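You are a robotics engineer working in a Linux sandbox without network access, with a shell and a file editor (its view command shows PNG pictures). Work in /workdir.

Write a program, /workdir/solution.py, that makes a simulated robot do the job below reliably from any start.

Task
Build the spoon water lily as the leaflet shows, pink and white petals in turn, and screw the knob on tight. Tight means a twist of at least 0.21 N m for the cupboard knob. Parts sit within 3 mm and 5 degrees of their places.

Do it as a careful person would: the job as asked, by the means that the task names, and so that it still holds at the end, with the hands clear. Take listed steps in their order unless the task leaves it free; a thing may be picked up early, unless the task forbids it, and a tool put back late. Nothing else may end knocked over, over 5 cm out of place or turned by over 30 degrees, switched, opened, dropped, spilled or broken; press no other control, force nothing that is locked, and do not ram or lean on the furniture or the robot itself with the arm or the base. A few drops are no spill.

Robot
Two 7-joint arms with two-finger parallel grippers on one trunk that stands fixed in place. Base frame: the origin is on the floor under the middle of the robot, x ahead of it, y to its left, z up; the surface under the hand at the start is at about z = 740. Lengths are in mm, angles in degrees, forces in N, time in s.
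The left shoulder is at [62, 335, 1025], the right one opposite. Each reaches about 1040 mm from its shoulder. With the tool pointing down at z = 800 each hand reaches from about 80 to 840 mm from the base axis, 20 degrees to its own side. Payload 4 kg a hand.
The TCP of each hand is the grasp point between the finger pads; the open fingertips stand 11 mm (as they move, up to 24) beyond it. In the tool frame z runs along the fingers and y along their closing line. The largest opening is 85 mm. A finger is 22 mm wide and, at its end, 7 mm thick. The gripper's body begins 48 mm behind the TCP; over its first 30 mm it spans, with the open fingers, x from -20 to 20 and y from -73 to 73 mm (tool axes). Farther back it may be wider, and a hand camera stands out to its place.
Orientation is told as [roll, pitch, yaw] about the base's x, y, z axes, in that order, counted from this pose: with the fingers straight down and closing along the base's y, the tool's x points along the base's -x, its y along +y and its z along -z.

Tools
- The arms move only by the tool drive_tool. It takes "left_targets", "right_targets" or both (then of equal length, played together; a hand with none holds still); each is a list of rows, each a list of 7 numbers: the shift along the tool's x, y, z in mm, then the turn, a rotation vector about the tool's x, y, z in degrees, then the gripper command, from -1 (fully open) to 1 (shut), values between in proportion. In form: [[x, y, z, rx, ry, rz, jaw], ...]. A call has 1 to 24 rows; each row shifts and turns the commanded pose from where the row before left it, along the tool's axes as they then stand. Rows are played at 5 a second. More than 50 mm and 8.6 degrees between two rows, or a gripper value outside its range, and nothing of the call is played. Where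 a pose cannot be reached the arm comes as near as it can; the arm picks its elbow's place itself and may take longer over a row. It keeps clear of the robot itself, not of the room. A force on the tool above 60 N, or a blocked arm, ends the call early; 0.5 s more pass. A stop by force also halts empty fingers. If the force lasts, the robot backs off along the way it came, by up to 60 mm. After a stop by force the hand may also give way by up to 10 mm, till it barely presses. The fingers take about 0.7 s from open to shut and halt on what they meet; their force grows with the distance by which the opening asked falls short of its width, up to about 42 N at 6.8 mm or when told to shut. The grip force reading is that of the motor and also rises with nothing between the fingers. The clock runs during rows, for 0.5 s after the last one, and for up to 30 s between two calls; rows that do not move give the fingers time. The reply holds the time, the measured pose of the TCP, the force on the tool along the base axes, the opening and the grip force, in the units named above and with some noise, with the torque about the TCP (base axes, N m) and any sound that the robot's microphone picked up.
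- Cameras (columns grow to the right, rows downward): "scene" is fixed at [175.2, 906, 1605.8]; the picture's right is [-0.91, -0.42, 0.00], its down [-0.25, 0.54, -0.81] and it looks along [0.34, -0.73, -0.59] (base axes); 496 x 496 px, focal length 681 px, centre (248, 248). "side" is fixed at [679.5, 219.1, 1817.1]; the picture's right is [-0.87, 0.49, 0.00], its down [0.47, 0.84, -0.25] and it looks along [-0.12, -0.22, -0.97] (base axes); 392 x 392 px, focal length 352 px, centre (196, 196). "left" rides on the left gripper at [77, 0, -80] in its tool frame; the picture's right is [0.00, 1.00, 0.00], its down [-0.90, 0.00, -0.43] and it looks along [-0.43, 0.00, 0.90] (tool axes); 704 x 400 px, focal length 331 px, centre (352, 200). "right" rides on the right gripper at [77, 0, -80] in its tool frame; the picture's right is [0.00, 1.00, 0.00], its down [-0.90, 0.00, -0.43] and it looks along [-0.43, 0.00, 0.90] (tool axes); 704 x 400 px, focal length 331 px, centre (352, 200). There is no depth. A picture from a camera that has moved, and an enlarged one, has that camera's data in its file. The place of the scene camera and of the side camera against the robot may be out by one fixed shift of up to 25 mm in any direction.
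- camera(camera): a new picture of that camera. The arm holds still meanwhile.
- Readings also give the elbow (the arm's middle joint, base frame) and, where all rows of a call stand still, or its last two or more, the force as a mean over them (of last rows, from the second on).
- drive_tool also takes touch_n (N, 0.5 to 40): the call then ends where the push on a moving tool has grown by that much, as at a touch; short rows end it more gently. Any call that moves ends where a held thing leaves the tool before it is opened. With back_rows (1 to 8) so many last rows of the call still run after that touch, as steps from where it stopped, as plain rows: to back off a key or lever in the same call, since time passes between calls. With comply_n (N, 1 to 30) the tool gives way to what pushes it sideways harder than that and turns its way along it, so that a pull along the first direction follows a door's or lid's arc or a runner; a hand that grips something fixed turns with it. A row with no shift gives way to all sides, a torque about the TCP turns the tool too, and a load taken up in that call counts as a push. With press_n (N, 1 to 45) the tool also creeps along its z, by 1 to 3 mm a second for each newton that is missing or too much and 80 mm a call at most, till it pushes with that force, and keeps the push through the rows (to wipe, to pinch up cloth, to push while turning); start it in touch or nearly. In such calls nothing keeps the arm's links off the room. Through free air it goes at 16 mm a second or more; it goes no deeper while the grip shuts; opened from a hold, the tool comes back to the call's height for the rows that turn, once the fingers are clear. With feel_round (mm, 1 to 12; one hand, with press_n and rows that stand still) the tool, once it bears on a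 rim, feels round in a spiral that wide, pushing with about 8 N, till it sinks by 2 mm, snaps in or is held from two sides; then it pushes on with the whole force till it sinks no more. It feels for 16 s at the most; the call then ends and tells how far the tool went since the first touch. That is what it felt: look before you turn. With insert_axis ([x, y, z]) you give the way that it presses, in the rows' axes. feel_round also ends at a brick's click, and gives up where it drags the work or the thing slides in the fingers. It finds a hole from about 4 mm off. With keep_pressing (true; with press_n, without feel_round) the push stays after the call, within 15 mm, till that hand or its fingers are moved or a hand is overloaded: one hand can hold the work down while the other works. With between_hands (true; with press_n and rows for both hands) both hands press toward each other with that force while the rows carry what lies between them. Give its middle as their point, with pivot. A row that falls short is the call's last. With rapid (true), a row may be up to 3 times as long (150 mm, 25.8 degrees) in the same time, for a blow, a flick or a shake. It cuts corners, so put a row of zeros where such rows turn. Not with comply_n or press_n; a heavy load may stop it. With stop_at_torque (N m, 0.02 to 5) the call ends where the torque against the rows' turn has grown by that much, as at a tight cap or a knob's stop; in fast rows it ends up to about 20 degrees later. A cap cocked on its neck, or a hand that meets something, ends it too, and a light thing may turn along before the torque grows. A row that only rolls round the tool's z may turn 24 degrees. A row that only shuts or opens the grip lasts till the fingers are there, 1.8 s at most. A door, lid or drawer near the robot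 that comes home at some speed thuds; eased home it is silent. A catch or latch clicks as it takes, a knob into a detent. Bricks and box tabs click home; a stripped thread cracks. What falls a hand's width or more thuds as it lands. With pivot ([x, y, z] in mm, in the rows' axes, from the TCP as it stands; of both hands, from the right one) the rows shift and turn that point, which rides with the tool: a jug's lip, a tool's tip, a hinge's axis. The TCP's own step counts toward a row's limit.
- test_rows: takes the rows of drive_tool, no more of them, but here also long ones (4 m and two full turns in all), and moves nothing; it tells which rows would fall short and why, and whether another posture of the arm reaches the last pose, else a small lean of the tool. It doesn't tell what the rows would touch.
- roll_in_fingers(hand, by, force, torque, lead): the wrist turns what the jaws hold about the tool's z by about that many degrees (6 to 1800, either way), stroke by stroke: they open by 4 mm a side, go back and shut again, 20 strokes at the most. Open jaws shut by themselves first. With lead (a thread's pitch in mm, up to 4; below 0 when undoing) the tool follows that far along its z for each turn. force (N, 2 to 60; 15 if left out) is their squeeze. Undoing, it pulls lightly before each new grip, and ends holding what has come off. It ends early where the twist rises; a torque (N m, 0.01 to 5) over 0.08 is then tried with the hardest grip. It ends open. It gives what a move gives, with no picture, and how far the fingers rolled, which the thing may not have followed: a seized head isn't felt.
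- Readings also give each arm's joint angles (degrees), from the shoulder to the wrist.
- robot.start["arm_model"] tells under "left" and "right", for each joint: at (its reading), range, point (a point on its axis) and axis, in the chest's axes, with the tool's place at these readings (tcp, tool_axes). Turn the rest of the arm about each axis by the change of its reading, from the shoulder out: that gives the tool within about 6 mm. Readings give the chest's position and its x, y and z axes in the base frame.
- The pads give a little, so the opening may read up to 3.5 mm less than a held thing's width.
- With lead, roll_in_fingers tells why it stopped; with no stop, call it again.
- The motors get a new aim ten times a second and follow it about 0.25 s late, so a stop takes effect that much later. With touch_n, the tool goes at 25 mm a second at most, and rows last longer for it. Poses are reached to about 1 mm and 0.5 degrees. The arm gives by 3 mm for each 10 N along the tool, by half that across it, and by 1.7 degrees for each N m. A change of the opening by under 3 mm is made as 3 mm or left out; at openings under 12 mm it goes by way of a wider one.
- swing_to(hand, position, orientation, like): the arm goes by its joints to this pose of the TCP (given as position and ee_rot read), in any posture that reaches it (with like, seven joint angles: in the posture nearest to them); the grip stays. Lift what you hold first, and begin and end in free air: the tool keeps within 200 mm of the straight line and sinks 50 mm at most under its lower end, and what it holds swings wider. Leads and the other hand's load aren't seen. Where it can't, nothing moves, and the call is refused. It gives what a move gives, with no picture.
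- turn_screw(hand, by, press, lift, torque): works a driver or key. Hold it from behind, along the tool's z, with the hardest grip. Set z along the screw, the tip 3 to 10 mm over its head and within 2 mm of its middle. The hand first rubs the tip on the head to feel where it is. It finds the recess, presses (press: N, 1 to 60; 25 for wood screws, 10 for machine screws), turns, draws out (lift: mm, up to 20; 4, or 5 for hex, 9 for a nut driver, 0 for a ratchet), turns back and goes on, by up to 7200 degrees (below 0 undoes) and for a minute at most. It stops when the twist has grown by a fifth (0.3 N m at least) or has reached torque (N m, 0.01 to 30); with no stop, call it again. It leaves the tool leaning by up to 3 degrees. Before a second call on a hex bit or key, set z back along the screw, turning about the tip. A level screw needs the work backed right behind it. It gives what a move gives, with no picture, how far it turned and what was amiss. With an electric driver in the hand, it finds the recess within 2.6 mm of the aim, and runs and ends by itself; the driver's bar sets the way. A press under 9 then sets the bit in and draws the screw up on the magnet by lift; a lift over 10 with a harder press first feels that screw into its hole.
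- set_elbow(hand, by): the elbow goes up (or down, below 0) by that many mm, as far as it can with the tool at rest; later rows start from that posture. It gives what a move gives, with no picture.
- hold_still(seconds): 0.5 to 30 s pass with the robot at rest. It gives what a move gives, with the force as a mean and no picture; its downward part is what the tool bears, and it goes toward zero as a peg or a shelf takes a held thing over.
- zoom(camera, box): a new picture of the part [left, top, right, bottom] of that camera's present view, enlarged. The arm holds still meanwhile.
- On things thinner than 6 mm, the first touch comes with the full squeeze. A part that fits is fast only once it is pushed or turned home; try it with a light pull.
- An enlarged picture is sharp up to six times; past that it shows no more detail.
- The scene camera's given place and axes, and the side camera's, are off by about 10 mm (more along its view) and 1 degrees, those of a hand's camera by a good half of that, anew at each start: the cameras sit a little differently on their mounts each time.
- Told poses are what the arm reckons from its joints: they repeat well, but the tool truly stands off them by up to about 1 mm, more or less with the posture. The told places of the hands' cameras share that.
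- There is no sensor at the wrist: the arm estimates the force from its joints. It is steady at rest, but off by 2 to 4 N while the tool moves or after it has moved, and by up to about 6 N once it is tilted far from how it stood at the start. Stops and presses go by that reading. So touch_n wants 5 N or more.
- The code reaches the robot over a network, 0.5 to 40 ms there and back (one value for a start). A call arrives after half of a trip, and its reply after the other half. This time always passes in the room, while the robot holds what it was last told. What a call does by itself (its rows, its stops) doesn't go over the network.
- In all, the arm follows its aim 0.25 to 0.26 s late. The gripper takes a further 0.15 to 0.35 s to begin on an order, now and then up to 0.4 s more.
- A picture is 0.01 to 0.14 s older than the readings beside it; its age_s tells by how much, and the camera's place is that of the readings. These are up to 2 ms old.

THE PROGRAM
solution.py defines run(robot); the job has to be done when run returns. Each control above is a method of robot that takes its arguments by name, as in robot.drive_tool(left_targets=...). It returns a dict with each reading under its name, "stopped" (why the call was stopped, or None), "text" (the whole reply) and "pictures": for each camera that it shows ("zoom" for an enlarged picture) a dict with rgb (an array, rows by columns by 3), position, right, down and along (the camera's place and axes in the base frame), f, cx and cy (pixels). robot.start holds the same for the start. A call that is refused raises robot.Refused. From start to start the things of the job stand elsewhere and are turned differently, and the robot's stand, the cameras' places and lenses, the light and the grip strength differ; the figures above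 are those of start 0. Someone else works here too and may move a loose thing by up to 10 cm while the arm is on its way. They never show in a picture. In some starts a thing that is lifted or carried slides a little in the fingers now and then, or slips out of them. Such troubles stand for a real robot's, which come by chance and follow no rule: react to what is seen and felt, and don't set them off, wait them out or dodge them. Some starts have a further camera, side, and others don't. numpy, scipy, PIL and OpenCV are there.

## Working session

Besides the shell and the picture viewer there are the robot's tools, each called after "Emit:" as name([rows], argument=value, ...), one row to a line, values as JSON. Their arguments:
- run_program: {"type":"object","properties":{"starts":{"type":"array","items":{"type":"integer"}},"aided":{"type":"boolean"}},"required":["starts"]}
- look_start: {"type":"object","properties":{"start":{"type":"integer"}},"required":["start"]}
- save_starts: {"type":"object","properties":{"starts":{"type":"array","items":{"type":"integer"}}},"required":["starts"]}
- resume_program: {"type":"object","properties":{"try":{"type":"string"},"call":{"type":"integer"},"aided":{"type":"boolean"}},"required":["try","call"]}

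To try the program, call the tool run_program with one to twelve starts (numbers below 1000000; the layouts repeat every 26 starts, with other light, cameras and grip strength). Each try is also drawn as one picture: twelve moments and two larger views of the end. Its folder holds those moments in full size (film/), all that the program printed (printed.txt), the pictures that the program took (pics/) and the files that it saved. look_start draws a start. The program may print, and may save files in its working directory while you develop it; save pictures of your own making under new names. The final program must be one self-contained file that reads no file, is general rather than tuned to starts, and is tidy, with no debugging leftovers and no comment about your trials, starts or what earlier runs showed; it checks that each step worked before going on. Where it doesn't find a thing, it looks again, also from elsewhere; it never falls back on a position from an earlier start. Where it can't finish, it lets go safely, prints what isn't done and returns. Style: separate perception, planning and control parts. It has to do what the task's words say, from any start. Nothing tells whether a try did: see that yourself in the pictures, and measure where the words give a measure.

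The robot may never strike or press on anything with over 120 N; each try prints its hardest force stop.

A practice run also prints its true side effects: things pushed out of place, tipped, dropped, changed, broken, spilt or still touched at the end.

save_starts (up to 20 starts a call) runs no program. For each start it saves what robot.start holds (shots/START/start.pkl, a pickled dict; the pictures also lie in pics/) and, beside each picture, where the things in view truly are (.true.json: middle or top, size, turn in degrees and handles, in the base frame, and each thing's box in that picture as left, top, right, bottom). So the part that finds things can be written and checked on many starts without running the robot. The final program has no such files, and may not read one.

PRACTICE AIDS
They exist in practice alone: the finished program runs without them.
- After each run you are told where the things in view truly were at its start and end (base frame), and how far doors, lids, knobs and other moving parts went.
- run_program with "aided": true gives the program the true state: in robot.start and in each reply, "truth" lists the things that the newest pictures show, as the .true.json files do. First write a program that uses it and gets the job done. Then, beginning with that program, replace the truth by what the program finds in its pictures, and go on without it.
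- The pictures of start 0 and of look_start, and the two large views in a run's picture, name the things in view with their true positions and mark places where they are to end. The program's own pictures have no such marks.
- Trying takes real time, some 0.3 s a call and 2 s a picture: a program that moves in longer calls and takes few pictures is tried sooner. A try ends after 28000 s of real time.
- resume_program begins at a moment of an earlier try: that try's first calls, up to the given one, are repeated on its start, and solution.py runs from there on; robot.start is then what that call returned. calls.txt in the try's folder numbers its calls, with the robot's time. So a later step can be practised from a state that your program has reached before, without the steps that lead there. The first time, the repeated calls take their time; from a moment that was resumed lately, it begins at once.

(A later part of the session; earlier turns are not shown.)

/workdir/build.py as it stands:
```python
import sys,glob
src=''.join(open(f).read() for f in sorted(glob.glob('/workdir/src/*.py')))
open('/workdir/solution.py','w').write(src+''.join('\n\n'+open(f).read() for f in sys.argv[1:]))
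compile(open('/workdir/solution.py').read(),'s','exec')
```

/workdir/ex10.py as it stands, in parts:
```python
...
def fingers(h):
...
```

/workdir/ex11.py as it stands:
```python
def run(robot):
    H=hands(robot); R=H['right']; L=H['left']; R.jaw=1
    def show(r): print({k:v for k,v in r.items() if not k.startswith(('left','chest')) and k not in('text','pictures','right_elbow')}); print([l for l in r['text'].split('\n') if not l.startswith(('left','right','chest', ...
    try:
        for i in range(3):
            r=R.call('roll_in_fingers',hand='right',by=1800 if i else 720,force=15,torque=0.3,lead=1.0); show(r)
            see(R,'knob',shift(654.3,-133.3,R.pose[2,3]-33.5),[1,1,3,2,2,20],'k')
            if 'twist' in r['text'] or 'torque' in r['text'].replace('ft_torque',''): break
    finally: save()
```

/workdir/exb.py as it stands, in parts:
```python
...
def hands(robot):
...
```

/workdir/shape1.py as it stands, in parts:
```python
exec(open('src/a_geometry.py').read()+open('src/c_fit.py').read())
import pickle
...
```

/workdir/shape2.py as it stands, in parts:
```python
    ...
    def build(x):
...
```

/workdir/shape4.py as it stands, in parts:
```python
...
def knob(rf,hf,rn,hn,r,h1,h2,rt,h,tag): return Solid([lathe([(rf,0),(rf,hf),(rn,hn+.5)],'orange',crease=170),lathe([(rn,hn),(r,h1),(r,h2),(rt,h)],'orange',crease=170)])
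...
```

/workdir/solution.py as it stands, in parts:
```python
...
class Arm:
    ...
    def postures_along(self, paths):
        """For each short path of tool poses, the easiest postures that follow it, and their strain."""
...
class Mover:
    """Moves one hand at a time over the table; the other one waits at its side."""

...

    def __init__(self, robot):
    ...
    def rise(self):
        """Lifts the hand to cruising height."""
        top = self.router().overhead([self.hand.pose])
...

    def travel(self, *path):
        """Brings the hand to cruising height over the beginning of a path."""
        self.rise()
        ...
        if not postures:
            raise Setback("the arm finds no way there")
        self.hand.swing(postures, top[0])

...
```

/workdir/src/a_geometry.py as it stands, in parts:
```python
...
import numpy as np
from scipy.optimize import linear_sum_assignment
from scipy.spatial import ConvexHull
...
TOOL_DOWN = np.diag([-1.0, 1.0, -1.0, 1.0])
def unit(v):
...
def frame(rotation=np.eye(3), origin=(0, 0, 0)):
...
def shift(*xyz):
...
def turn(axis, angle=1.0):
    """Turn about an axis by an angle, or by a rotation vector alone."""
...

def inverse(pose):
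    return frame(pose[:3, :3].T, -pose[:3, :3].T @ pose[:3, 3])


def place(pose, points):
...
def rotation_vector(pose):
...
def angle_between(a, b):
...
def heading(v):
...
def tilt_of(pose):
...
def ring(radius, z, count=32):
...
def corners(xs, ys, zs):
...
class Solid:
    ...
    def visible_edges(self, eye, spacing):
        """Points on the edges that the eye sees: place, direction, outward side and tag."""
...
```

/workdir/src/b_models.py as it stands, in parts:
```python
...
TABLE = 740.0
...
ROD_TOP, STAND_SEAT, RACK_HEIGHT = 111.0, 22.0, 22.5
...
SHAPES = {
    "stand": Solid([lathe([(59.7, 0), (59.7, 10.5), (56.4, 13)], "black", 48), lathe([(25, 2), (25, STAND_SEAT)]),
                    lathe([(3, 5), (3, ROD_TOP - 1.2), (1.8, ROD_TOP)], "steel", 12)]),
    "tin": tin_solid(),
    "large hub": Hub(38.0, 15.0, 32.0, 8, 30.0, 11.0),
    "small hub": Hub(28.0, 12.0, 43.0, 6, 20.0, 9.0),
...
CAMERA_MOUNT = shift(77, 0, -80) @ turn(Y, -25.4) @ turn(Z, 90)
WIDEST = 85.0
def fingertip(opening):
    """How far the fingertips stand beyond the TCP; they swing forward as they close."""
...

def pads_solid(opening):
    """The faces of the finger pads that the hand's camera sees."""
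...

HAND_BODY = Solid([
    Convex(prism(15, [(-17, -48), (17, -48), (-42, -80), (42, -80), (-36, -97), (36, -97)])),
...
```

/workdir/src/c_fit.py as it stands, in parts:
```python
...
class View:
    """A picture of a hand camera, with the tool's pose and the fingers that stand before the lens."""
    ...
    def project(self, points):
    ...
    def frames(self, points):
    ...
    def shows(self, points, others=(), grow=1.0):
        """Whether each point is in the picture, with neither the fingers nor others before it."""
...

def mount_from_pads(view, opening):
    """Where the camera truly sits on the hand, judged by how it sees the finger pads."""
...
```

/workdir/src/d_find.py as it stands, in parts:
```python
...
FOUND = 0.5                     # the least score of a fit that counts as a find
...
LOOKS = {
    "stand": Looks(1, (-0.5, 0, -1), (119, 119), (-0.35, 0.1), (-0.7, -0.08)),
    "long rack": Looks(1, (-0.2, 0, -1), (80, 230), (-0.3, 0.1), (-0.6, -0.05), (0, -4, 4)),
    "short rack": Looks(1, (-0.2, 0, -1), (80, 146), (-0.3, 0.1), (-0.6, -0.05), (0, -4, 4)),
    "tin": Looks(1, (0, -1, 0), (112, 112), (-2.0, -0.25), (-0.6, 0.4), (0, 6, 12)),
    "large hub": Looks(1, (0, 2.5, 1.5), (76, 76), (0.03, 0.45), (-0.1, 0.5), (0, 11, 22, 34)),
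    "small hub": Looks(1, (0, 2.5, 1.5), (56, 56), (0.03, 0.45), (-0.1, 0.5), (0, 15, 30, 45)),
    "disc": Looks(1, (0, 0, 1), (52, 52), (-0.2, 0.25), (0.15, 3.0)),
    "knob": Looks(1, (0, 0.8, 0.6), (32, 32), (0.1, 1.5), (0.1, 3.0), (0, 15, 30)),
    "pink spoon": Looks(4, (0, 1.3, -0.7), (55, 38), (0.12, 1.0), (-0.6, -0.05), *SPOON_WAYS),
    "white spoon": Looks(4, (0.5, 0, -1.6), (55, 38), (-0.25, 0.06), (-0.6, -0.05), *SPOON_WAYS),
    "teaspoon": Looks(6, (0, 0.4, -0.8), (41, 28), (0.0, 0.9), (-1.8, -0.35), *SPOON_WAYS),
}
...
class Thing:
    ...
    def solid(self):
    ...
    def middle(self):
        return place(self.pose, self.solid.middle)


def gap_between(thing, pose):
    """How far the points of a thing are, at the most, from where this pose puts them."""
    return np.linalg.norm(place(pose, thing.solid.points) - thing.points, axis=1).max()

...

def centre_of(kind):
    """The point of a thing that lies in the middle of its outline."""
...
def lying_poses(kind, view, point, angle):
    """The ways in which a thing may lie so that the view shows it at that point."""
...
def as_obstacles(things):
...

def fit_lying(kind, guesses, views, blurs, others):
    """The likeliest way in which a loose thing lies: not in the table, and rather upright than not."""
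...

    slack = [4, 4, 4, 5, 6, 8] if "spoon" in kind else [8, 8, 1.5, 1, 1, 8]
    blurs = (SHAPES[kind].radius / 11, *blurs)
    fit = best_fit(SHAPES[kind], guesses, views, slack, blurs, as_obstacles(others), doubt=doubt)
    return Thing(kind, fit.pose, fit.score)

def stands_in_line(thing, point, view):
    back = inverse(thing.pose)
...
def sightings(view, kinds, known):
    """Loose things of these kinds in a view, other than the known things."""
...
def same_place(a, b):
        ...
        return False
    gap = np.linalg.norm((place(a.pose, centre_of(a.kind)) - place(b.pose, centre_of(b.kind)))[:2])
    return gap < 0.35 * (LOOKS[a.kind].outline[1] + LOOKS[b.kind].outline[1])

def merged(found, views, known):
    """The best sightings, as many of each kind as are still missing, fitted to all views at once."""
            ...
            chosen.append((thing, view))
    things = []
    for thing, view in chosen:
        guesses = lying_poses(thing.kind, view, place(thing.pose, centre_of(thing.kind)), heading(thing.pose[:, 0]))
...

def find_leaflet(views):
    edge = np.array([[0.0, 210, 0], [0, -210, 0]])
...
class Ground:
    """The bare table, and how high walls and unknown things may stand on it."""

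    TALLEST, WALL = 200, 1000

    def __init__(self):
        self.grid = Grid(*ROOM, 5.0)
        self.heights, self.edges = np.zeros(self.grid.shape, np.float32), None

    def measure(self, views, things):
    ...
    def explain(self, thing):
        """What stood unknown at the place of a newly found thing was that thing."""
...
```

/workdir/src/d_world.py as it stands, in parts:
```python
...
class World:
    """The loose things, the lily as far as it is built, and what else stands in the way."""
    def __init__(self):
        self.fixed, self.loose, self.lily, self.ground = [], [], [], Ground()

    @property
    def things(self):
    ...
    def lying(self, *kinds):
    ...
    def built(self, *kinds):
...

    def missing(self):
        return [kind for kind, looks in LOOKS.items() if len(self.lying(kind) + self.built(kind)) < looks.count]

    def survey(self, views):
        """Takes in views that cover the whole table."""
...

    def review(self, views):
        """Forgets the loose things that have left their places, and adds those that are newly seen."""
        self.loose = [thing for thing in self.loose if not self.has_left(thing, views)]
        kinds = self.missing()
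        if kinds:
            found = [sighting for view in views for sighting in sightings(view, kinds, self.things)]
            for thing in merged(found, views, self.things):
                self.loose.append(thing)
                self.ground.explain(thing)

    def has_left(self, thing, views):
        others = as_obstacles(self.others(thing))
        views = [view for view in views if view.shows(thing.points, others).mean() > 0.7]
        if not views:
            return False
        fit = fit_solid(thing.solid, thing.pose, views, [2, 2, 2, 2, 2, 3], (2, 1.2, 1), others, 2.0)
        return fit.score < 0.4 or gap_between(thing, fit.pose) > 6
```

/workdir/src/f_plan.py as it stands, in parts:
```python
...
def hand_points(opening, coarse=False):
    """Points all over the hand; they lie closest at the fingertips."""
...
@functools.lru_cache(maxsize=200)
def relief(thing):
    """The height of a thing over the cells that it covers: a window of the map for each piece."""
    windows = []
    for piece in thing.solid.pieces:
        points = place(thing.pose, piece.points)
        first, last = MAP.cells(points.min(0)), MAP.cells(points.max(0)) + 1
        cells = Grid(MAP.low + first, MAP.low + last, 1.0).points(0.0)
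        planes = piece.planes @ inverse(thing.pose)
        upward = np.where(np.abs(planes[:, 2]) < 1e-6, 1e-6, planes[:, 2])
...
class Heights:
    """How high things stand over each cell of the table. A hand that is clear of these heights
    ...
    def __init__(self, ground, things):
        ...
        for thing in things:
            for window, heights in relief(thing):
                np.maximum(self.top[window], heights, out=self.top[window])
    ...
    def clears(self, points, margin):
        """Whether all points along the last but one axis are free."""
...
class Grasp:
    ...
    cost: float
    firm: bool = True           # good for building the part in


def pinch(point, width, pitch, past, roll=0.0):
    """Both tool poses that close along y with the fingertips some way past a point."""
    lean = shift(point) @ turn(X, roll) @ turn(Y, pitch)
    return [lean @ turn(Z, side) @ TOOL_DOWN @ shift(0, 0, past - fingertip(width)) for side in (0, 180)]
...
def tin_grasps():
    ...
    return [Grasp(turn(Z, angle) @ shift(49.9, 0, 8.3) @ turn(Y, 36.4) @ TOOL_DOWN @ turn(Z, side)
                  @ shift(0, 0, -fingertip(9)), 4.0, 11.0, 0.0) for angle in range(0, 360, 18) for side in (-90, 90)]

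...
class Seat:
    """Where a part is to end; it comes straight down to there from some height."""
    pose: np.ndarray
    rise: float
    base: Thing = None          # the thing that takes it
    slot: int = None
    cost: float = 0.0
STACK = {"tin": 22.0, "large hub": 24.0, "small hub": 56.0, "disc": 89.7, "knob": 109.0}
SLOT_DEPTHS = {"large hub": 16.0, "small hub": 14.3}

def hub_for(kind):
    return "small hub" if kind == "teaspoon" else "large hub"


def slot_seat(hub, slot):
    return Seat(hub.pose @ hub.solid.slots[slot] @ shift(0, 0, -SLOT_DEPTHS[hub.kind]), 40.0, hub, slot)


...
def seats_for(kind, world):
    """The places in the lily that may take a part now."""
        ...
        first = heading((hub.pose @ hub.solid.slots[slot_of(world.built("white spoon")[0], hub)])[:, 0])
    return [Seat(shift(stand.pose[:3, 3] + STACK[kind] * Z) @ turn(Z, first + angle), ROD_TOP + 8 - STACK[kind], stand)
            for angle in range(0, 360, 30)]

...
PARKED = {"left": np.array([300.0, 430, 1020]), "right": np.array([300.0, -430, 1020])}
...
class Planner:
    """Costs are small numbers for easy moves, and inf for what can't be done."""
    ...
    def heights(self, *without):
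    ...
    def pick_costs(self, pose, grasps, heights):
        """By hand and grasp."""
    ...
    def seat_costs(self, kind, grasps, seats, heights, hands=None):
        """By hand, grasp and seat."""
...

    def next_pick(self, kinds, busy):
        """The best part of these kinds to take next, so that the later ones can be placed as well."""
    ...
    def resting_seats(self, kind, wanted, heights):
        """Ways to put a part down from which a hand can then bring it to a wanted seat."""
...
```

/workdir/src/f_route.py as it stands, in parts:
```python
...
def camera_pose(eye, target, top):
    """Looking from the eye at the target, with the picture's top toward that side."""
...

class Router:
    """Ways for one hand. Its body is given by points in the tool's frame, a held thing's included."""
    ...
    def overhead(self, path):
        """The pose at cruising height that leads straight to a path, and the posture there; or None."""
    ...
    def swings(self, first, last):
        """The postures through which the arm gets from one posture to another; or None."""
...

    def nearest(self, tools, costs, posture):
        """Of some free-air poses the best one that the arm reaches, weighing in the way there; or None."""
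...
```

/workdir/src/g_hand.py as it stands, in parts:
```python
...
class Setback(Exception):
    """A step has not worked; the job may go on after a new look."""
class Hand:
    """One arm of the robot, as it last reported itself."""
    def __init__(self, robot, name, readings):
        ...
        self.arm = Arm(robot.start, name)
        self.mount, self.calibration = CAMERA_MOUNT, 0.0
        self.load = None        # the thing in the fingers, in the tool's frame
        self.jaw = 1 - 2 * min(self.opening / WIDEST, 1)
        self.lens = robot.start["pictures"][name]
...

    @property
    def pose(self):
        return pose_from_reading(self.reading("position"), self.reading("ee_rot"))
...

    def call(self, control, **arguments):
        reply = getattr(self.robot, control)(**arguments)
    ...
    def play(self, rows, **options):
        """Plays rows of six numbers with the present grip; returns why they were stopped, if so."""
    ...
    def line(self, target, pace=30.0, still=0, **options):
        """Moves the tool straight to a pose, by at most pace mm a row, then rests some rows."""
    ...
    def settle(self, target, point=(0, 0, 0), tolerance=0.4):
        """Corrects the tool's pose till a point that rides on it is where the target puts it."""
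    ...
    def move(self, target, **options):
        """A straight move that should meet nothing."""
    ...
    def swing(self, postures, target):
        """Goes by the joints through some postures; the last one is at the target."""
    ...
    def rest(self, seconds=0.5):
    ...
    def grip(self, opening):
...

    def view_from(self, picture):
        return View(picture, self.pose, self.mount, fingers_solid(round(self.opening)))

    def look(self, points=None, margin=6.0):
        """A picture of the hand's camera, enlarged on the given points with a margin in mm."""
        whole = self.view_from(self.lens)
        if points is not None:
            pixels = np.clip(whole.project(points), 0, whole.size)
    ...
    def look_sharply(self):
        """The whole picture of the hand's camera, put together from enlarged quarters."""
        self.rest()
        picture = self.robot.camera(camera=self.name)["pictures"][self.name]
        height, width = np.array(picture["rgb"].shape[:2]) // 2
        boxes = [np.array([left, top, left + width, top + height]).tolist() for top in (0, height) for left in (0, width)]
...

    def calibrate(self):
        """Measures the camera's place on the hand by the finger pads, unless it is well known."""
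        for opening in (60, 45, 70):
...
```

```bash
cd /workdir && python - <<'E'
def edit(p,*pairs):
    s=open(p).read()
    for a,b in pairs:
        if isinstance(a,tuple): i=s.index(a[0]); j=s.index(a[1],i) if a[1] else len(s); s=s[:i]+b+s[j:]
        else: assert s.count(a)==1,(p,a,s.count(a)); s=s.replace(a,b)
    open(p,'w').write(s)
open('ed.py','w').write('''def edit(p,*pairs):
    p='/workdir/src/'+p; s=open(p).read()
    for a,b in pairs:
        if isinstance(a,tuple): i=s.index(a[0]); j=s.index(a[1],i) if a[1] else len(s); s=s[:i]+b+s[j:]
        else: assert s.count(a)==1,(p,a,s.count(a)); s=s.replace(a,b)
    open(p,'w').write(s)
''')
edit('src/a_geometry.py',('import linear_sum_assignment','import least_squares, linear_sum_assignment'),
('def inverse(pose):','''def raised(pose, height):
    return shift(0, 0, height) @ pose


def inverse(pose):'''))
edit('src/b_models.py',(('def pads_solid','HAND_BODY ='),''))
edit('src/c_fit.py',(('def mount_from_pads',None),'''def fit_mount(marks):
    """Where the camera truly sits on the hand, and the largest miss of that fit. Each mark is a pose
    of the tool, and where one and the same point then lay in the camera's frame."""
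    def mount(x):
        return CAMERA_MOUNT @ shift(x[:3]) @ turn(x[3:6])

    def misses(x):
        gaps = [(place(inverse(tool @ mount(x)), x[6:]) - seen, unit(seen)) for tool, seen in marks]
        return np.concatenate([gap - 0.8 * (gap @ depth) * depth for gap, depth in gaps])

    first = np.r_[np.zeros(6), place(marks[0][0] @ CAMERA_MOUNT, marks[0][1])]
    best = least_squares(lambda x: np.r_[misses(x) / 0.2, x[:6] / [4, 4, 8, 0.6, 0.6, 0.6]], first).x
    return mount(best), np.abs(misses(best)).max()
'''))
edit('src/d_find.py',('''        self.heights, self.edges = np.zeros(self.grid.shape, np.float32), None
''','''        inside = (np.abs(self.grid.points(0)[..., :2]) < self.SURELY_FREE).all(2)
        self.heights, self.edges = np.where(inside, 0, self.WALL).astype(np.float32), None
'''),('''    TALLEST, WALL = 200, 1000
''','''    TALLEST, WALL = 200, 1000
    SURELY_FREE = (790, 560)    # till it is measured, the hands keep to this space before the robot
'''),
('def stands_in_line','''def refit_lying(thing, seen_in, views, blurs, others):
    """The same for a thing that one view has shown at about its place."""
    guesses = lying_poses(thing.kind, seen_in, thing.centre, heading(thing.pose[:, 0]))
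    return fit_lying(thing.kind, guesses + [thing.pose], views, blurs, others)


def stands_in_line'''),
('''        return place(self.pose, self.solid.middle)
''','''        return place(self.pose, self.solid.middle)

    @property
    def centre(self):
        return place(self.pose, centre_of(self.kind))
'''),
('''    gap = np.linalg.norm((place(a.pose, centre_of(a.kind)) - place(b.pose, centre_of(b.kind)))[:2])
    return gap < 0.35''','''    return np.linalg.norm((a.centre - b.centre)[:2]) < 0.35'''),
(('    things = []\n    for thing, view in chosen:','def find_leaflet'),'''    return [refit_lying(thing, view, [view for view in views if view.frames(thing.points).any()], (2.5, 1.5, 1),
                        known + [other for other, _ in chosen if other is not thing]) for thing, view in chosen]


'''))
edit('src/f_plan.py',('''def relief(thing):
    """The height of a thing over the cells that it covers: a window of the map for each piece."""
    windows = []
    for piece in thing.solid.pieces:
        points = place(thing.pose, piece.points)''','''def relief(kind, pose):
    """The height of a thing over the cells that it covers: a window of the map for each piece."""
    pose, windows = np.reshape(pose, (4, 4)), []
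    for piece in SHAPES[kind].pieces:
        points = place(pose, piece.points)'''),('piece.planes @ inverse(thing.pose)','piece.planes @ inverse(pose)'),
('in relief(thing):','in relief(thing.kind, tuple(thing.pose.flat)):'),
('''    firm: bool = True           # good for building the part in
''','''    firm: bool = True           # good for building the part in
    axial: bool = False         # the fingers slide on along their own length, not from above

    def backed(self, tool, distance):
        return tool @ shift(0, 0, -distance) if self.axial else raised(tool, distance)
'''),('4.0, 11.0, 0.0) for angle in range(0, 360, 18) for side in (-90, 90)]','4.0, 12.0, 0.0, axial=True)\n            for angle in range(0, 360, 18) for side in (-90, 90)]'),
('''    rise: float
    base''','''    rise: float
    entry: float = 0.0          # the height at which it begins to go in
    base'''),
('-SLOT_DEPTHS[hub.kind]), 40.0, hub, slot)','-depth), 40.0, depth, hub, slot)'),('def slot_seat(hub, slot):\n','def slot_seat(hub, slot):\n    depth = SLOT_DEPTHS[hub.kind]\n'),
('''    return [Seat(shift(stand.pose[:3, 3] + STACK[kind] * Z) @ turn(Z, first + angle), ROD_TOP + 8 - STACK[kind], stand)
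''','''    entry = ROD_TOP - STACK[kind]
    return [Seat(shift(stand.pose[:3, 3] + STACK[kind] * Z) @ turn(Z, first + angle), entry + 12, entry, stand)
'''),
('''    def next_pick(self''','''    def best_seat(self, hand, load, width, seats):
        """The easiest of these seats for a thing as it is held, if it can be brought to any."""
        costs = self.seat_costs(load.kind, [Grasp(inverse(load.pose), width, width, 0.0)], seats, self.heights(), [hand])
        return seats[costs.min(0).argmin()] if np.isfinite(costs.min()) else None

    def pick_cost(self, hand, thing, grasp):
        return self.pick_costs(thing.pose, [grasp], self.heights(thing))[list(self.arms).index(hand), 0]

    def next_pick(self'''))
edit('src/f_route.py',('class Router:','''def looking_down(point, height, yaw, aside=0.0, up=15.0):
    """The tool's pose with its camera straight over a point, which shows off the picture's middle."""
    return shift(point + height * Z) @ turn(Z, yaw) @ turn(X, 180 - up) @ turn(Y, aside) @ inverse(CAMERA_MOUNT)


class Router:'''),
(('    def nearest(',None),'''    def nearest(self, tools, posture, costs=0.0):
        """Of some poses in the free air the best one that the arm reaches, weighing in the way there; or None."""
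        postures, strain = self.arm.postures_along(np.array(tools)[:, None])
        costs = costs + strain / 3 + np.nan_to_num(np.abs(postures[:, 0] - posture).max(1)) / 400
        for k in np.argsort(costs):
            if np.isfinite(costs[k]) and self.heights.clears(place(tools[k], self.body), Heights.ROOMY):
                return tools[k]
        return None
'''))
edit('src/d_world.py',(('    def review(',None),'''    def review(self, views):
        """Follows the loose things in new views: forgets those that have left, and adds those newly seen."""
        self.loose = [thing for thing in self.loose if self.confirm(thing, views)]
        kinds = self.missing()
        if kinds:
            found = [sighting for view in views for sighting in sightings(view, kinds, self.things)]
            for thing in merged(found, views, self.things):
                self.loose.append(thing)
                self.ground.explain(thing)

    def confirm(self, thing, views):
        """Whether a thing is still at its place, as far as the views tell."""
        others = as_obstacles(self.others(thing))
        views = [view for view in views if view.shows(thing.points, others).mean() > 0.8]
        if not views:
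            return True
        fit = fit_solid(thing.solid, thing.pose, views, lying_slack(thing.kind, 1.5), (2, 1.2, 0.9), others, 2.0)
        if fit.score < 0.4 or gap_between(thing, fit.pose) > 7:
            return False
        thing.pose = fit.pose
        return True

    def move_lily(self, part, pose):
        """The lily follows one of its parts to a new place; a hub's petals also turn with it."""
        turned = pose @ inverse(part.pose)
        moved = shift((pose - part.pose)[:3, 3])
        for thing in self.lily:
            rides = thing is part or ("spoon" in thing.kind and hub_for(thing.kind) == part.kind)
            thing.pose = (turned if rides else moved) @ thing.pose
'''),('''    def missing(self):
        return [kind for kind, looks in LOOKS.items() if len(self.lying(kind) + self.built(kind)) < looks.count]
''','''    def missing(self):
        known = [thing.kind for thing in [*self.things, self.held] if thing]
        return [kind for kind, looks in LOOKS.items() if known.count(kind) < looks.count]
'''),('''[], [], [], Ground()
''','''[], [], [], Ground()
        self.held = None        # the thing in the fingers, in the tool's frame
'''))
edit('src/d_find.py',('def fit_lying(','''def lying_slack(kind, doubt):
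    """How far off a lying thing may be: spoons can lie askew, all else lies flat."""
    return doubt * np.array([1, 1, 1, 1.2, 1.5, 2] if "spoon" in kind else [2, 2, 0.4, 0.15, 0.15, 2])


def fit_lying('''),('''    slack = [4, 4, 4, 5, 6, 8] if "spoon" in kind else [8, 8, 1.5, 1, 1, 8]
''',''),('guesses, views, slack, blurs, as_obstacles(others), doubt=doubt)','guesses, views, lying_slack(kind, 4), blurs, as_obstacles(others), doubt=doubt)'),
('def centre_of(kind):','''def hub_for(kind):
    return "small hub" if kind == "teaspoon" else "large hub"


def centre_of(kind):'''))
edit('src/f_plan.py',('''def hub_for(kind):
    return "small hub" if kind == "teaspoon" else "large hub"


''',''))
edit('src/g_hand.py',('''        self.mount, self.calibration = CAMERA_MOUNT, 0.0
        self.load = None        # the thing in the fingers, in the tool's frame
''','''        self.mount, self.side = CAMERA_MOUNT, np.sign(PARKED[name][1])
'''),(('    @property\n    def body','    def call('),''),(('\n    def calibrate(',None),''),
('''    def view_from(self, picture):
        return View(picture, self.pose, self.mount''','''    def view_from(self, picture, tool=None):
        return View(picture, self.pose if tool is None else tool, self.mount'''),
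('''        whole = self.view_from(self.lens)
''','''        self.rest()
        whole = self.view_from(self.lens)
'''))
E
cat > src/h_skills.py <<'E'


# ======================================================================================
# Control: getting about and looking round
# ======================================================================================

def expect(condition, otherwise):
    if not condition:
        raise Setback(otherwise)


class Mover:
    """Moves one hand at a time over the table; the other one waits at its side."""

    # for each hand: y of the camera, and y of the middle of its picture
    STATIONS = {"right": ((-390, -465), (-220, -240), (-40, -40)), "left": ((470, 520), (280, 295), (100, 100))}
    # height, yaw, and the angles aside and up at which a thing shows
    ORBIT = ((245, 90, 0, 0), (245, 80, 28, 12), (420, 0, 0, 15), (245, 0, 28, 12), (245, 0, -28, 12),
             (245, -75, 0, 15))

    def __init__(self, robot):
        readings = dict(robot.start)
        self.hands = {name: Hand(robot, name, readings) for name in PARKED}
        self.world, self.hand = World(), self.hands["left"]
        self.planner = Planner(self.world, {name: hand.arm for name, hand in self.hands.items()})

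    def router(self):
        body = hand_points(round(self.hand.opening), True)
        if self.world.held:
            body = np.vstack([body, self.world.held.points])
        return Router(self.hand.arm, body, self.planner.heights())

    def rise(self):
        """Lifts the hand to cruising height."""
        top = self.router().overhead([self.hand.pose])
        self.hand.move(top[0] if top else raised(self.hand.pose, 60))

    def travel(self, *path):
        """Brings the hand to cruising height over the beginning of a path."""
        self.rise()
        router = self.router()
        top = router.overhead(path)
        postures = top and router.swings(self.hand.posture, top[1])
        expect(postures, "the arm finds no way there")
        self.hand.swing(postures, top[0])

    def lower(self, tool):
        self.hand.move(tool, pace=10, touch_n=14)

    def go_to_best(self, tools, costs=0.0):
        """Goes to the best of some poses in the free air; returns whether it reaches any."""
        tool = self.router().nearest(tools, self.hand.posture, costs)
        if tool is not None:
            self.travel(tool)
        return tool is not None

    def park(self):
        place_at_side = shift(PARKED[self.hand.name])
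        if np.linalg.norm((place_at_side - self.hand.pose)[:3, 3]) > 10:
            expect(self.go_to_best([place_at_side @ turn(Z, yaw) @ TOOL_DOWN for yaw in (-90, 90, 180)]),
                   "the hand can't be parked")

    def use(self, name):
        if name != self.hand.name:
            self.park()
            self.hand = self.hands[name]

    def station_view(self, y, middle):
        camera = camera_pose([520, y, TABLE + 410], [600, middle, TABLE], self.hand.side * Y)
        self.travel(camera @ inverse(CAMERA_MOUNT))
        return self.hand.look_sharply()

    def calibrate(self):
        """Measures where the camera sits on the hand, by looking at one thing with the wrist turned many ways."""
        for station in self.STATIONS[self.hand.name][1:] * 2:
            view = self.station_view(*station)
            found = [thing for thing, _ in sightings(view, ["pink spoon", "teaspoon", "large hub", "small hub"], [])]
            found.sort(key=lambda thing: np.linalg.norm(thing.centre[:2] - [540, 200 * self.hand.side]) / 800
                       - thing.score)
            if found and self.calibrate_on(found[0]):
                return
        raise Setback(f"the {self.hand.name} camera could not be calibrated")

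    def calibrate_on(self, thing):
        hand, marks, miss = self.hand, [], np.inf
        for height, yaw, aside, up in self.ORBIT:
            if self.go_to_best([looking_down(thing.centre, height, hand.side * yaw - 90, hand.side * aside, up)]):
                view = hand.look(thing.points, 25)
                guesses = [shift(offset) @ thing.pose for offset in corners((-10, 0, 10), (-10, 0, 10), [0])]
                fit = best_fit(thing.solid, guesses, [view], [8, 8, 8, 2, 2, 4], (3, 1.5, 0.8, 0.4, 0.3))
                if fit.score > FOUND:
                    seen = inverse(view.camera) @ fit.pose
                    marks.append((view.tool, place(seen, centre_of(thing.kind))))
                    hand.mount, miss = fit_mount(marks)
                    thing.pose = view.tool @ hand.mount @ seen
        if len(marks) < len(self.ORBIT) - 1 or miss > 0.7:
            hand.mount = CAMERA_MOUNT
        return hand.mount is not CAMERA_MOUNT

    def survey(self):
        views = []
        for name, stations in self.STATIONS.items():
            self.use(name)
            self.rise()
            self.hand.grip(WIDEST)
            if self.hand.mount is CAMERA_MOUNT:
                self.calibrate()
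            views += [self.station_view(*station) for station in stations]
        self.world.survey(views)

    def look_over(self, point, height=290.0):
        """Reviews the things round a point from about straight above it."""
        self.rise()
        self.hand.grip(WIDEST)
        inward = unit((self.hand.arm.shoulder - point) * [1, 1, 0])
        options = list(itertools.product((0, 60, 120, 200), range(0, 360, 45)))
        tools = [camera_pose(point + height * Z + back * inward, point, turn(Z, yaw)[:3, 0]) @ turn(X, -8)
                 @ inverse(CAMERA_MOUNT) for back, yaw in options]
        if self.go_to_best(tools, np.array(options)[:, 0] / 200):
            self.world.review([self.hand.look_sharply()])


# ======================================================================================
# Control: taking parts, building them in and putting them down
# ======================================================================================

class Handler(Mover):
    HOVER, NEAR = 35.0, 13.0

    def __init__(self, robot):
        super().__init__(robot)
        self.grasp = None
        self.lost_at = None     # where a thing was last known to be

    def obstacles(self, *without):
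        """All that may hide something from the camera at present."""
        held = self.world.held
        load = [(held.solid, self.hand.pose @ held.pose)] if held and held not in without else []
        return as_obstacles(self.world.others(*without)) + load

    def lose(self, thing, why):
        self.lost_at = thing.centre
        self.world.loose.remove(thing)
        raise Setback(f"the {thing.kind} {why}")

    def take(self, pick):
        self.use(pick.hand)
        hand, world, thing, grasp = self.hand, self.world, pick.thing, pick.grasp
        planned = self.planner.pick_cost(hand.name, thing, grasp)
        self.rise()
        hand.grip(WIDEST)
        self.travel(raised(thing.pose @ grasp.tool, self.HOVER), thing.pose @ grasp.tool)
        self.lost_at = thing.centre
        world.review([hand.look()])
        expect(thing in world.loose, f"the {thing.kind} is no longer where it was")
        hand.grip(grasp.opening)
        self.close_in(thing, grasp)
        expect(self.planner.pick_cost(hand.name, thing, grasp) < max(planned + 1, Planner.DETOUR),
               f"there is less room round the {thing.kind} than it seemed")
        tool = thing.pose @ grasp.tool
        hand.settle(grasp.backed(tool, 8), fingertip(grasp.width) * Z)
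        hand.line(tool, pace=2, still=1, touch_n=7)
        if np.linalg.norm((hand.pose - tool)[:3, 3]) > 2.5:
            self.lose(thing, "can't be reached: the fingers met something")
        hand.grip(0)
        if not -3.5 < hand.opening - grasp.width < 2.5:
            hand.grip(grasp.opening)
            hand.move(grasp.backed(hand.pose, self.NEAR))
            self.lose(thing, "is not between the fingers as it should be")
        world.loose.remove(thing)
        world.held, self.grasp = Thing(thing.kind, inverse(hand.pose) @ thing.pose), grasp
        hand.move(raised(hand.pose, self.HOVER), pace=15)
        self.check_hold()

    def close_in(self, thing, grasp):
        """Comes down to just before a thing, measuring it on the way."""
        self.lower(raised(grasp.backed(thing.pose @ grasp.tool, self.NEAR), self.HOVER - self.NEAR))
        views = [self.hand.look(thing.points, 10)]
        seen = refit_lying(thing, views[0], views, (2, 1, 0.5, 0.3), self.world.others(thing))
        if seen.score < FOUND:
            self.lose(thing, "is no longer where it was")
        if "spoon" in thing.kind and gap_between(thing, seen.pose) > 8:
            thing.pose = seen.pose
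            raise Setback(f"the {thing.kind} lies otherwise than it seemed")
        thing.pose = seen.pose if "spoon" in thing.kind else shift((seen.pose - thing.pose)[:3, 3]) @ thing.pose
        self.lower(grasp.backed(thing.pose @ grasp.tool, self.NEAR))
        views.append(self.hand.look(thing.points))
        if fit_solid(thing.solid, thing.pose, views[1:], lying_slack(thing.kind, 1), (1, 0.5),
                     self.obstacles(thing)).score < 0.35:
            self.lose(thing, "is no longer where it was")
        thing.pose = fit_solid(thing.solid, thing.pose, views, lying_slack(thing.kind, 1.5), (1.5, 0.7, 0.4, 0.3),
                               self.obstacles(thing)).pose

    def check_hold(self):
        """Measures how the held thing sits in the fingers."""
        hand, held = self.hand, self.world.held
        view = hand.look(place(hand.pose, held.points), 8)
        expect(self.is_holding(), f"the {held.kind} has slipped out")
        tips = shift(0, 0, fingertip(self.grasp.width) - 3)
        for shifts, angles in (([0], [0]), ((-5, 0, 5), (-24, -12, 0, 12, 24))):
            guesses = [hand.pose @ shift(x, 0, z) @ tips @ turn(Y, angle) @ inverse(tips) @ held.pose
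                       for x, z, angle in itertools.product(shifts, shifts, angles)]
            fit = best_fit(held.solid, guesses, [view], [2, 2, 2, 3, 4, 3], (2, 1, 0.5, 0.3), self.obstacles(held))
            if fit.score > 0.65:
                break
        expect(fit.score > 0.35, f"the {held.kind} is hard to see in the fingers")
        held.pose = inverse(hand.pose) @ fit.pose

    def is_holding(self):
        return self.hand.opening > max(self.grasp.width - 5, 1.0)

    def tool_for(self, seat, height=0.0):
        return raised(seat.pose, height) @ inverse(self.world.held.pose)

    def height_over(self, seat):
        return (self.hand.pose @ self.world.held.pose - seat.pose)[2, 3]

    def choose_seat(self, seats):
        return self.planner.best_seat(self.hand.name, self.world.held, self.grasp.width, seats)

    def let_go(self, rise):
        """Opens the fingers and backs away; returns the thing at the place where it was left."""
        hand, thing = self.hand, Thing(self.world.held.kind, self.hand.pose @ self.world.held.pose)
        hand.grip(max(self.grasp.width + 6, 14))
        self.world.held, self.lost_at = None, thing.centre
        hand.move(self.grasp.backed(hand.pose, self.NEAR), pace=5)
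        hand.move(raised(hand.pose, rise - self.NEAR), pace=15)
        return thing

    def put_down(self, wanted):
        """Lays the held thing on a free spot, so that it can be taken anew for a wanted seat."""
        kind = self.world.held.kind
        seat = self.choose_seat(self.planner.resting_seats(kind, wanted, self.planner.heights()))
        expect(seat, f"there is no place to put the {kind} down")
        self.travel(self.tool_for(seat, seat.rise), self.tool_for(seat))
        self.lower(self.tool_for(seat, seat.rise))
        self.check_hold()
        self.hand.move(self.tool_for(seat, 10), pace=10, touch_n=10)
        self.hand.line(self.tool_for(seat, 0.3), pace=2, still=1, touch_n=6)
        thing = self.let_go(self.HOVER)
        self.look_over(thing.centre)

    def peek(self, seat):
        """Looks past the held thing at the place where it is to go in; returns that view."""
        hand, base, router = self.hand, seat.base, self.router()
        top = router.overhead([self.tool_for(seat, seat.rise), self.tool_for(seat)])
        expect(top, "the arm finds no way to the lily")
        mouth = place(seat.pose, ring(5, seat.entry, 8))
        body = place(base.pose, base.solid.pieces[0].points[::3]) + 3 * Z
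        offsets = np.vstack([np.zeros(3), *(ring(radius, 0, 8) for radius in (30, 55, 80))])
        costs = []
        for offset in offsets:
            view = hand.view_from(hand.lens, shift(offset) @ top[0])
            others = [(self.world.held.solid, view.tool @ self.world.held.pose)]
            costs.append(np.linalg.norm(offset) / 150 - 2 * view.shows(body, others, 3).mean()
                         - 2 * view.shows(mouth, others + as_obstacles(self.world.built("large hub", "small hub")), -0.5).mean())
        expect(self.go_to_best([shift(offset) @ top[0] for offset in offsets], np.array(costs)),
               "the arm finds no way to the lily")
        view = hand.look(base.points, 10)
        self.measure_base(base, [view], 3.0)
        return view

    def measure_base(self, base, views, doubt):
        slack = doubt * np.array([1, 1, 0.3, 0.05, 0.05, 1.5])
        fit = fit_solid(base.solid, base.pose, views, slack, (doubt, 1, 0.5, 0.3), self.obstacles(base))
        expect(fit.score > 0.35, f"the {base.kind} is not where it was")
        self.world.move_lily(base, fit.pose)

    def seat_now(self, slots):
        """The best seat for the held part, rather in one of these slots."""
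        seats = seats_for(self.world.held.kind, self.world)
        for seat in seats:
            seat.cost = 0.0 if seat.slot in slots else 3.0
        return self.choose_seat(seats)

    def build_in(self, wanted):
        """Puts the held part into the lily; returns whether it can be brought there as it is held."""
        slots = [seat.slot for seat in wanted]
        seat = self.seat_now(slots)
        if seat:
            self.peek(seat)
            self.check_hold()
            seat = self.seat_now([seat.slot])
        if not seat:
            return False
        self.approach(seat)
        seat = self.insert(seat)
        if self.world.held.kind == "knob":
            self.screw_on(seat)
        else:
            self.confirm(self.let_go(self.HOVER), seat)
        return True

    def approach(self, seat):
        hover = self.tool_for(seat, seat.rise)
        top = self.router().overhead([hover, self.tool_for(seat)])
        expect(top, "the arm finds no way to the lily")
        if np.linalg.norm(rotation_vector(inverse(self.hand.pose) @ top[0])) < 15:
            self.hand.move(top[0], pace=20)
        else:
            self.travel(hover, self.tool_for(seat))
        self.lower(hover)

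    def insert(self, seat):
        """Brings the held part down into its seat; returns that seat as last measured."""
        hand, held, base = self.hand, self.world.held, seat.base
        for attempt in range(3):
            self.check_hold()
            if seat.slot is not None:
                self.measure_base(base, [hand.look(base.points)], 1.0)
                seat = slot_seat(base, seat.slot)
            hand.move(self.tool_for(seat, seat.entry + 3), pace=10, touch_n=10)
            hand.settle(self.tool_for(seat, seat.entry + 3), held.pose[:3, 3])
            hand.line(self.tool_for(seat, -4), pace=3, touch_n=7)
            expect(self.is_holding(), f"the {held.kind} has slipped out")
            if attempt and self.height_over(seat) > 1.5:
                hand.play([[0] * 6] * 5, press_n=8, feel_round=3, insert_axis=(-hand.pose[2, :3]).tolist())
            if self.height_over(seat) < 1.5:
                return seat
            hand.move(raised(hand.pose, seat.rise - self.height_over(seat)), pace=8)
        raise Setback(f"the {held.kind} does not go in")

    def confirm(self, thing, seat):
        """Checks that a part has stayed in its seat."""
        fit = fit_solid(thing.solid, seat.pose, [self.hand.look(thing.points)], [1.5, 1.5, 1.5, 2, 3, 3],
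                        (2, 1, 0.5, 0.3), self.obstacles())
        off = inverse(seat.pose) @ fit.pose
        expect(fit.score > 0.35 and np.linalg.norm(off[:3, 3]) < 3 and tilt_of(off) < 6,
               f"the {thing.kind} does not sit in its place")
        thing.pose = fit.pose if seat.slot is not None else seat.pose @ turn(Z, heading(off[:, 0]))
        self.world.lily.append(thing)

    def screw_on(self, seat):
        """Turns the knob down till it is tight."""
        hand = self.hand
        knob, self.world.held = self.world.held, None
        for _ in range(6):
            stopped = hand.call("roll_in_fingers", hand=hand.name, by=1800, force=15, torque=0.3, lead=1.0)["stopped"]
            if stopped:
                break
        hand.jaw = 1 - 2 * hand.opening / WIDEST
        self.world.lily.append(Thing("knob", hand.pose @ knob.pose))
        hand.grip(45)
        hand.move(raised(hand.pose, self.HOVER), pace=10)
E
cat > src/i_job.py <<'E'


# ======================================================================================
# The job
# ======================================================================================

class GiveUp(Exception):
    """The job can't be finished."""


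class Job(Handler):
    """The leaflet's steps in their order."""

    STEPS = (["tin"], ["large hub"], ["pink spoon", "white spoon"], ["small hub"], ["teaspoon"], ["disc"], ["knob"])
    PATIENCE = 12               # tries for one part

    def lacking(self, kinds):
        return [kind for kind in kinds if len(self.world.built(kind)) < LOOKS[kind].count]

    def do(self):
        self.persist(self.survey)
        self.persist(self.settle_stand)
        for kinds in self.STEPS:
            while self.lacking(kinds):
                self.persist(self.add_part, self.lacking(kinds))
        self.persist(self.park)

    def persist(self, step, *arguments):
        for _ in range(self.PATIENCE):
            try:
                return step(*arguments)
            except Setback as setback:
                print(f"Trying again: {setback}.")
                self.recover()
        raise GiveUp("a step keeps failing")

    def recover(self):
        self.hand.rest(1.0)
        if self.world.held and not self.is_holding():
            self.lost_at = place(self.hand.pose, self.world.held.centre) * [1, 1, 0] + (TABLE + 10) * Z
            self.world.held = None

    def find(self, kinds):
        """Makes sure that all parts of these kinds are known."""
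        if self.lost_at is not None and self.world.missing():
            point, self.lost_at = self.lost_at, None
            self.look_over(point)
        if set(kinds) & set(self.world.missing()):
            self.survey()
        for kind in set(kinds) & set(self.world.missing()):
            raise Setback(f"a {kind} is nowhere to be seen")

    def settle_stand(self):
        self.find(["stand"])
        stand, = self.world.lying("stand")
        self.world.loose.remove(stand)
        self.world.lily.append(stand)

    def add_part(self, kinds):
        """Builds one part in, if need be by way of better places on the table."""
        for _ in range(4):
            if self.world.held:
                wanted, direct = seats_for(self.world.held.kind, self.world), self.grasp.firm
            else:
                self.find(kinds)
                pick = self.planner.next_pick(kinds, self.hand.name)
                if not pick:
                    raise GiveUp(f"no {kinds[0]} can be taken")
                self.take(pick)
                wanted, direct = pick.seats, pick.direct
            if direct and self.build_in(wanted):
                return
            self.put_down(wanted)
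        raise Setback("a part has been moved about in vain")


def run(robot):
    job = Job(robot)
    try:
        job.do()
        print("The lily is built and its knob is tight.")
    except GiveUp as reason:
        print(f"Stopped: {reason}. Not built in: {', '.join(job.lacking(sum(job.STEPS, [])))}.")
E
cat > hooks.py <<'E'
import pickle,time,os,traceback,builtins
np.set_printoptions(precision=2,suppress=True,linewidth=200)
_LOG=open('log.txt','w'); _T={'calls':0,'job':None,'n':0,'fit':None}
def _log(*a):
    j=_T['job']; builtins.print(f"[{_T['calls']} {j.hand.readings['time_s'] if j else 0:.0f}s]",*a,file=_LOG,flush=True)
def print(*a): _log('PRINT',*a); builtins.print(f"[{_T['calls']}]",*[str(x)[:110] for x in a])
def _pd(p): return f"{p[:3,3].round(1)} yaw{heading(p[:,0]):.1f} tilt{tilt_of(p):.1f}"
class _Robot:
    def __init__(s,r): s._r=r; s.start=r.start; s.Refused=r.Refused
    def __getattr__(s,n):
        def f(**k):
            r=getattr(s._r,n)(**k); _T['calls']+=1
            if r.get('stopped') or 'sound' in str(list(r)) or n=='roll_in_fingers' or 'feel_round' in k:
                h=_T['job'].hand.name; _log('   call',n,{a:b for a,b in k.items() if a in('touch_n','press_n','feel_round','stop_at_torque')},'stopped:',r.get('stopped'),{a:b for a,b in r.items() if not a.startswith(('left','right','chest')) and a not in('text','pictures','stopped','time_s','truth')},r.get(h+'_position'),r.get(h+'_force'),r.get(h+'_width'),r.get(h+'_ft_torque'))
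            return r
        return f
def _draw(view,solid,pose,tag):
    img=view.rgb[:,:,::-1].copy(); l,d,o,t=solid.visible_edges(place(inverse(pose),view.eye),1.5); P=place(pose,l)
    for u in view.project(P[view.shows(P)]): cv2.circle(img,(int(u[0]*16),int(u[1]*16)),10,(0,255,0),-1,cv2.LINE_AA,4)
    os.makedirs('fit',exist_ok=True); cv2.imwrite(f"fit_{_T['calls']:04d}_{tag}.jpg",img,[1,80])
_fs,_bf=fit_solid,best_fit
def fit_solid(solid,pose,views,*a,**k):
    f=_fs(solid,pose,views,*a,**k); _T['fit']=(solid,views[-1],f); return f
def best_fit(solid,poses,views,*a,**k):
    f=_bf(solid,poses,views,*a,**k); _T['fit']=(solid,views[-1],f); return f
def _wrap(cls,name,before=None,after=None,pic=False):
    old=getattr(cls,name)
    def f(s,*a,**k):
        b=before(s,*a,**k) if before else None; t=time.process_time()
        try: r=old(s,*a,**k)
        except Setback:
            if pic and _T['fit']: so,v,ft=_T['fit']; _draw(v,so,ft.pose,name+'_FAIL'); _log('  ',name,'FAIL score %.2f n%d'%(ft.score,ft.count),_pd(ft.pose))
            raise
        sc=''
        if pic: so,v,ft=_T['fit']; sc='score %.2f n%d'%(ft.score,ft.count); _draw(v,so,ft.pose,name)
        if after: _log('  ',name,after(s,b,r,*a,**k),sc,'cpu%.0f'%(time.process_time()-t) if time.process_time()-t>3 else '')
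        return r
    setattr(cls,name,f)
def _dd(a,b): d=inverse(a)@b; return f"d={d[:3,3]} r={rotation_vector(d).round(1)}"
def _gd(g,T): u=-g.tool[:3,2]; return 'pitch%.0f roll%.0f w%.0f lean%.0f'%(np.degrees(np.arctan2(u[0],u[2])),np.degrees(np.arcsin(u[1])),g.width,angle_between(T[:3,2],-Z))
def _state(j):
    w=j.world; pickle.dump({'fixed':[(t.kind,t.pose,t.score) for t in w.fixed],'loose':[(t.kind,t.pose,t.score) for t in w.loose],'lily':[(t.kind,t.pose,t.score) for t in w.lily],'H':w.ground.heights.astype(np.int16),'E':w.ground.edges,'mounts':{n:h.mount for n,h in j.hands.items()},'hand':j.hand.name},open(f"state_{_T['calls']:04d}.pkl",'wb'))
_wrap(Job,'take',lambda s,p:(_log('TAKE',p.hand,p.thing.kind,_pd(p.thing.pose),_gd(p.grasp,p.thing.pose@p.grasp.tool),'direct' if p.direct else 'RELAY','slot',p.seats[0].slot,'cost %.1f'%p.cost),_state(s)),lambda s,b,r,p:f'width {s.hand.opening}')
_wrap(Job,'close_in',lambda s,t,g:t.pose,lambda s,b,r,t,g:_dd(b,t.pose),True)
_wrap(Job,'check_hold',lambda s:s.world.held.pose,lambda s,b,r:_dd(b,s.world.held.pose),True)
_wrap(Job,'measure_base',lambda s,t,*a:t.pose,lambda s,b,r,t,*a:_dd(b,t.pose),True)
_wrap(Job,'insert',None,lambda s,b,r,seat:'slot %s lean %.0f '%(r.slot,angle_between(s.hand.pose[:3,2],-Z))+_dd(r.pose,s.hand.pose@s.world.held.pose)+f' F={s.hand.force}')
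_wrap(Job,'confirm',None,lambda s,b,r,t,seat:_dd(seat.pose,_T['fit'][2].pose),True)
_wrap(Job,'put_down',None,lambda s,b,r,*a:_pd(s.world.loose[-1].pose)+f' {s.world.missing()}')
_wrap(Job,'calibrate_on',None,lambda s,b,r,t:f'{t.kind} {_pd(t.pose)} {r} {_dd(CAMERA_MOUNT,s.hand.mount)} miss {_T.get("miss")}')
_fm=fit_mount
def fit_mount(m): r=_fm(m); _T['miss']=(len(m),round(r[1],2)); return r
_wrap(Job,'survey',None,lambda s,b,r:f'missing {s.world.missing()}')
_wrap(Job,'look_over',None,lambda s,b,r,p,*a:f'{p} missing {s.world.missing()}')
_init=Job.__init__
def _i(s,r): _init(s,r); _T['job']=s
Job.__init__=_i
_run=run
def run(robot):
    try: _run(_Robot(robot))
    except Exception: _log(traceback.format_exc()); raise
    finally: _state(_T['job']); _log('END cpu %.0f'%time.process_time())
E
python build.py hooks.py && python -m pyflakes solution.py 2>/dev/null | head
```

```text
(no output)
```

Emit:
run_program(starts=[0,2])

```text
start 0: the program ran to its end; ended at 198 s after 123 calls; force stops 0; side effects: none; picture: runs/025_start0/film.png
truly, at the start (base frame, mm): lily stand middle [654.0, -133.0, 795.0], turned -77.0 degrees; tart tin middle [396.0, -260.0, 748.0], turned -119.0 degrees; large hub middle [503.0, -536.0, 756.0], turned 174.0 degrees; soup spoon middle [414.0, 233.0, 743.0], turned -74.0 degrees; soup spoon middle [589.0, 327.0, 743.0], turned -172.0 degrees; soup spoon middle [501.0, -61.0, 743.0], turned -147.0 degrees; soup spoon middle [524.0, 128.0, 743.0], turned -85.0 degrees; soup spoon middle [662.0, 211.0, 763.0], turned -110.0 degrees; soup spoon middle [759.0, 260.0, 743.0], turned 110.0 degrees; soup spoon middle [822.0, 147.0, 743.0], turned 163.0 degrees; soup spoon middle [736.0, 2.0, 743.0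], turned 116.0 degrees; small hub middle [479.0, -406.0, 761.0], turned -51.0 degrees; teaspoon middle [729.0, -423.0, 760.0], turned -156.0 degrees; teaspoon middle [721.0, -294.0, 760.0], turned -86.0 degrees; teaspoon middle [868.0, -415.0, 742.0], turned 50.0 degrees; teaspoon middle [768.0, -370.0, 742.0], turned 12.0 degrees
truly, at the end (base frame, mm): lily stand middle [654.0, -133.0, 795.0], turned -77.0 degrees; tart tin middle [396.0, -260.0, 748.0], turned -119.0 degrees; large hub middle [503.0, -536.0, 756.0], turned 174.0 degrees; soup spoon middle [414.0, 233.0, 743.0], turned -74.0 degrees; soup spoon middle [589.0, 327.0, 743.0], turned -172.0 degrees; soup spoon middle [501.0, -61.0, 743.0], turned -147.0 degrees; soup spoon middle [524.0, 128.0, 743.0], turned -85.0 degrees; soup spoon middle [662.0, 211.0, 763.0], turned -110.0 degrees; soup spoon middle [759.0, 260.0, 743.0], turned 110.0 degrees; soup spoon middle [822.0, 147.0, 743.0], turned 163.0 degrees; soup spoon middle [736.0, 2.0, 743.0], turned 116.0 degrees; small hub middle [479.0, -406.0, 761.0], turned -51.0 degrees; teaspoon middle [729.0, -423.0, 760.0], turned -156.0 degrees; teaspoon middle [721.0, -294.0, 760.0], turned -86.0 degrees; teaspoon middle [868.0, -415.0, 742.0], turned 50.0 degrees; teaspoon middle [768.0, -370.0, 742.0], turned 12.0 degrees
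[122] Trying again: there is less room round the tin than it seemed.
[123] Stopped: no tin can be taken. Not built in: tin, large hub, pink spoon, white spoon, small hub, teaspoon, disc

start 2: the program ran to its end; ended at 243 s after 142 calls; force stops 0; side effects: none; picture: runs/025_start2/film.png
truly, at the start (base frame, mm): lily stand middle [659.0, -71.0, 795.0], turned -118.0 degrees; tart tin middle [523.0, -287.0, 748.0], turned -90.0 degrees; large hub middle [697.0, -465.0, 756.0], turned 25.0 degrees; soup spoon middle [605.0, 354.0, 743.0], turned -7.0 degrees; soup spoon middle [781.0, 222.0, 743.0], turned -26.0 degrees; soup spoon middle [698.0, 305.0, 743.0], turned -89.0 degrees; soup spoon middle [693.0, 61.0, 743.0], turned 68.0 degrees; soup spoon middle [833.0, 288.0, 743.0], turned 61.0 degrees; soup spoon middle [344.0, 362.0, 743.0], turned -61.0 degrees; soup spoon middle [648.0, 181.0, 767.0], turned -8.0 degrees; soup spoon middle [461.0, 92.0, 743.0], turned -148.0 degrees; small hub middle [551.0, -419.0, 761.0], turned 43.0 degrees; teaspoon middle [369.0, 17.0, 742.0], turned -82.0 degrees; teaspoon middle [479.0, -132.0, 742.0], turned 132.0 degrees; teaspoon middle [710.0, -213.0, 760.0], turned -106.0 degrees; teaspoon middle [926.0, -342.0, 742.0], turned -126.0 degrees
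truly, at the end (base frame, mm): lily stand middle [607.0, -61.0, 795.0], turned -117.0 degrees; tart tin middle [523.0, -287.0, 748.0], turned -90.0 degrees; large hub middle [697.0, -465.0, 756.0], turned 25.0 degrees; soup spoon middle [605.0, 354.0, 743.0], turned -7.0 degrees; soup spoon middle [781.0, 222.0, 743.0], turned -26.0 degrees; soup spoon middle [698.0, 305.0, 743.0], turned -89.0 degrees; soup spoon middle [693.0, 61.0, 743.0], turned 68.0 degrees; soup spoon middle [833.0, 288.0, 743.0], turned 61.0 degrees; soup spoon middle [344.0, 362.0, 743.0], turned -61.0 degrees; soup spoon middle [648.0, 181.0, 767.0], turned -8.0 degrees; soup spoon middle [461.0, 92.0, 743.0], turned -148.0 degrees; small hub middle [551.0, -419.0, 761.0], turned 43.0 degrees; teaspoon middle [369.0, 17.0, 742.0], turned -82.0 degrees; teaspoon middle [479.0, -132.0, 742.0], turned 132.0 degrees; teaspoon middle [710.0, -213.0, 760.0], turned -106.0 degrees; teaspoon middle [926.0, -342.0, 742.0], turned -126.0 degrees
[141] Trying again: there is less room round the tin than it seemed.
[142] Stopped: no tin can be taken. Not built in: tin, large hub, pink spoon, white spoon, small hub, teaspoon, disc
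```

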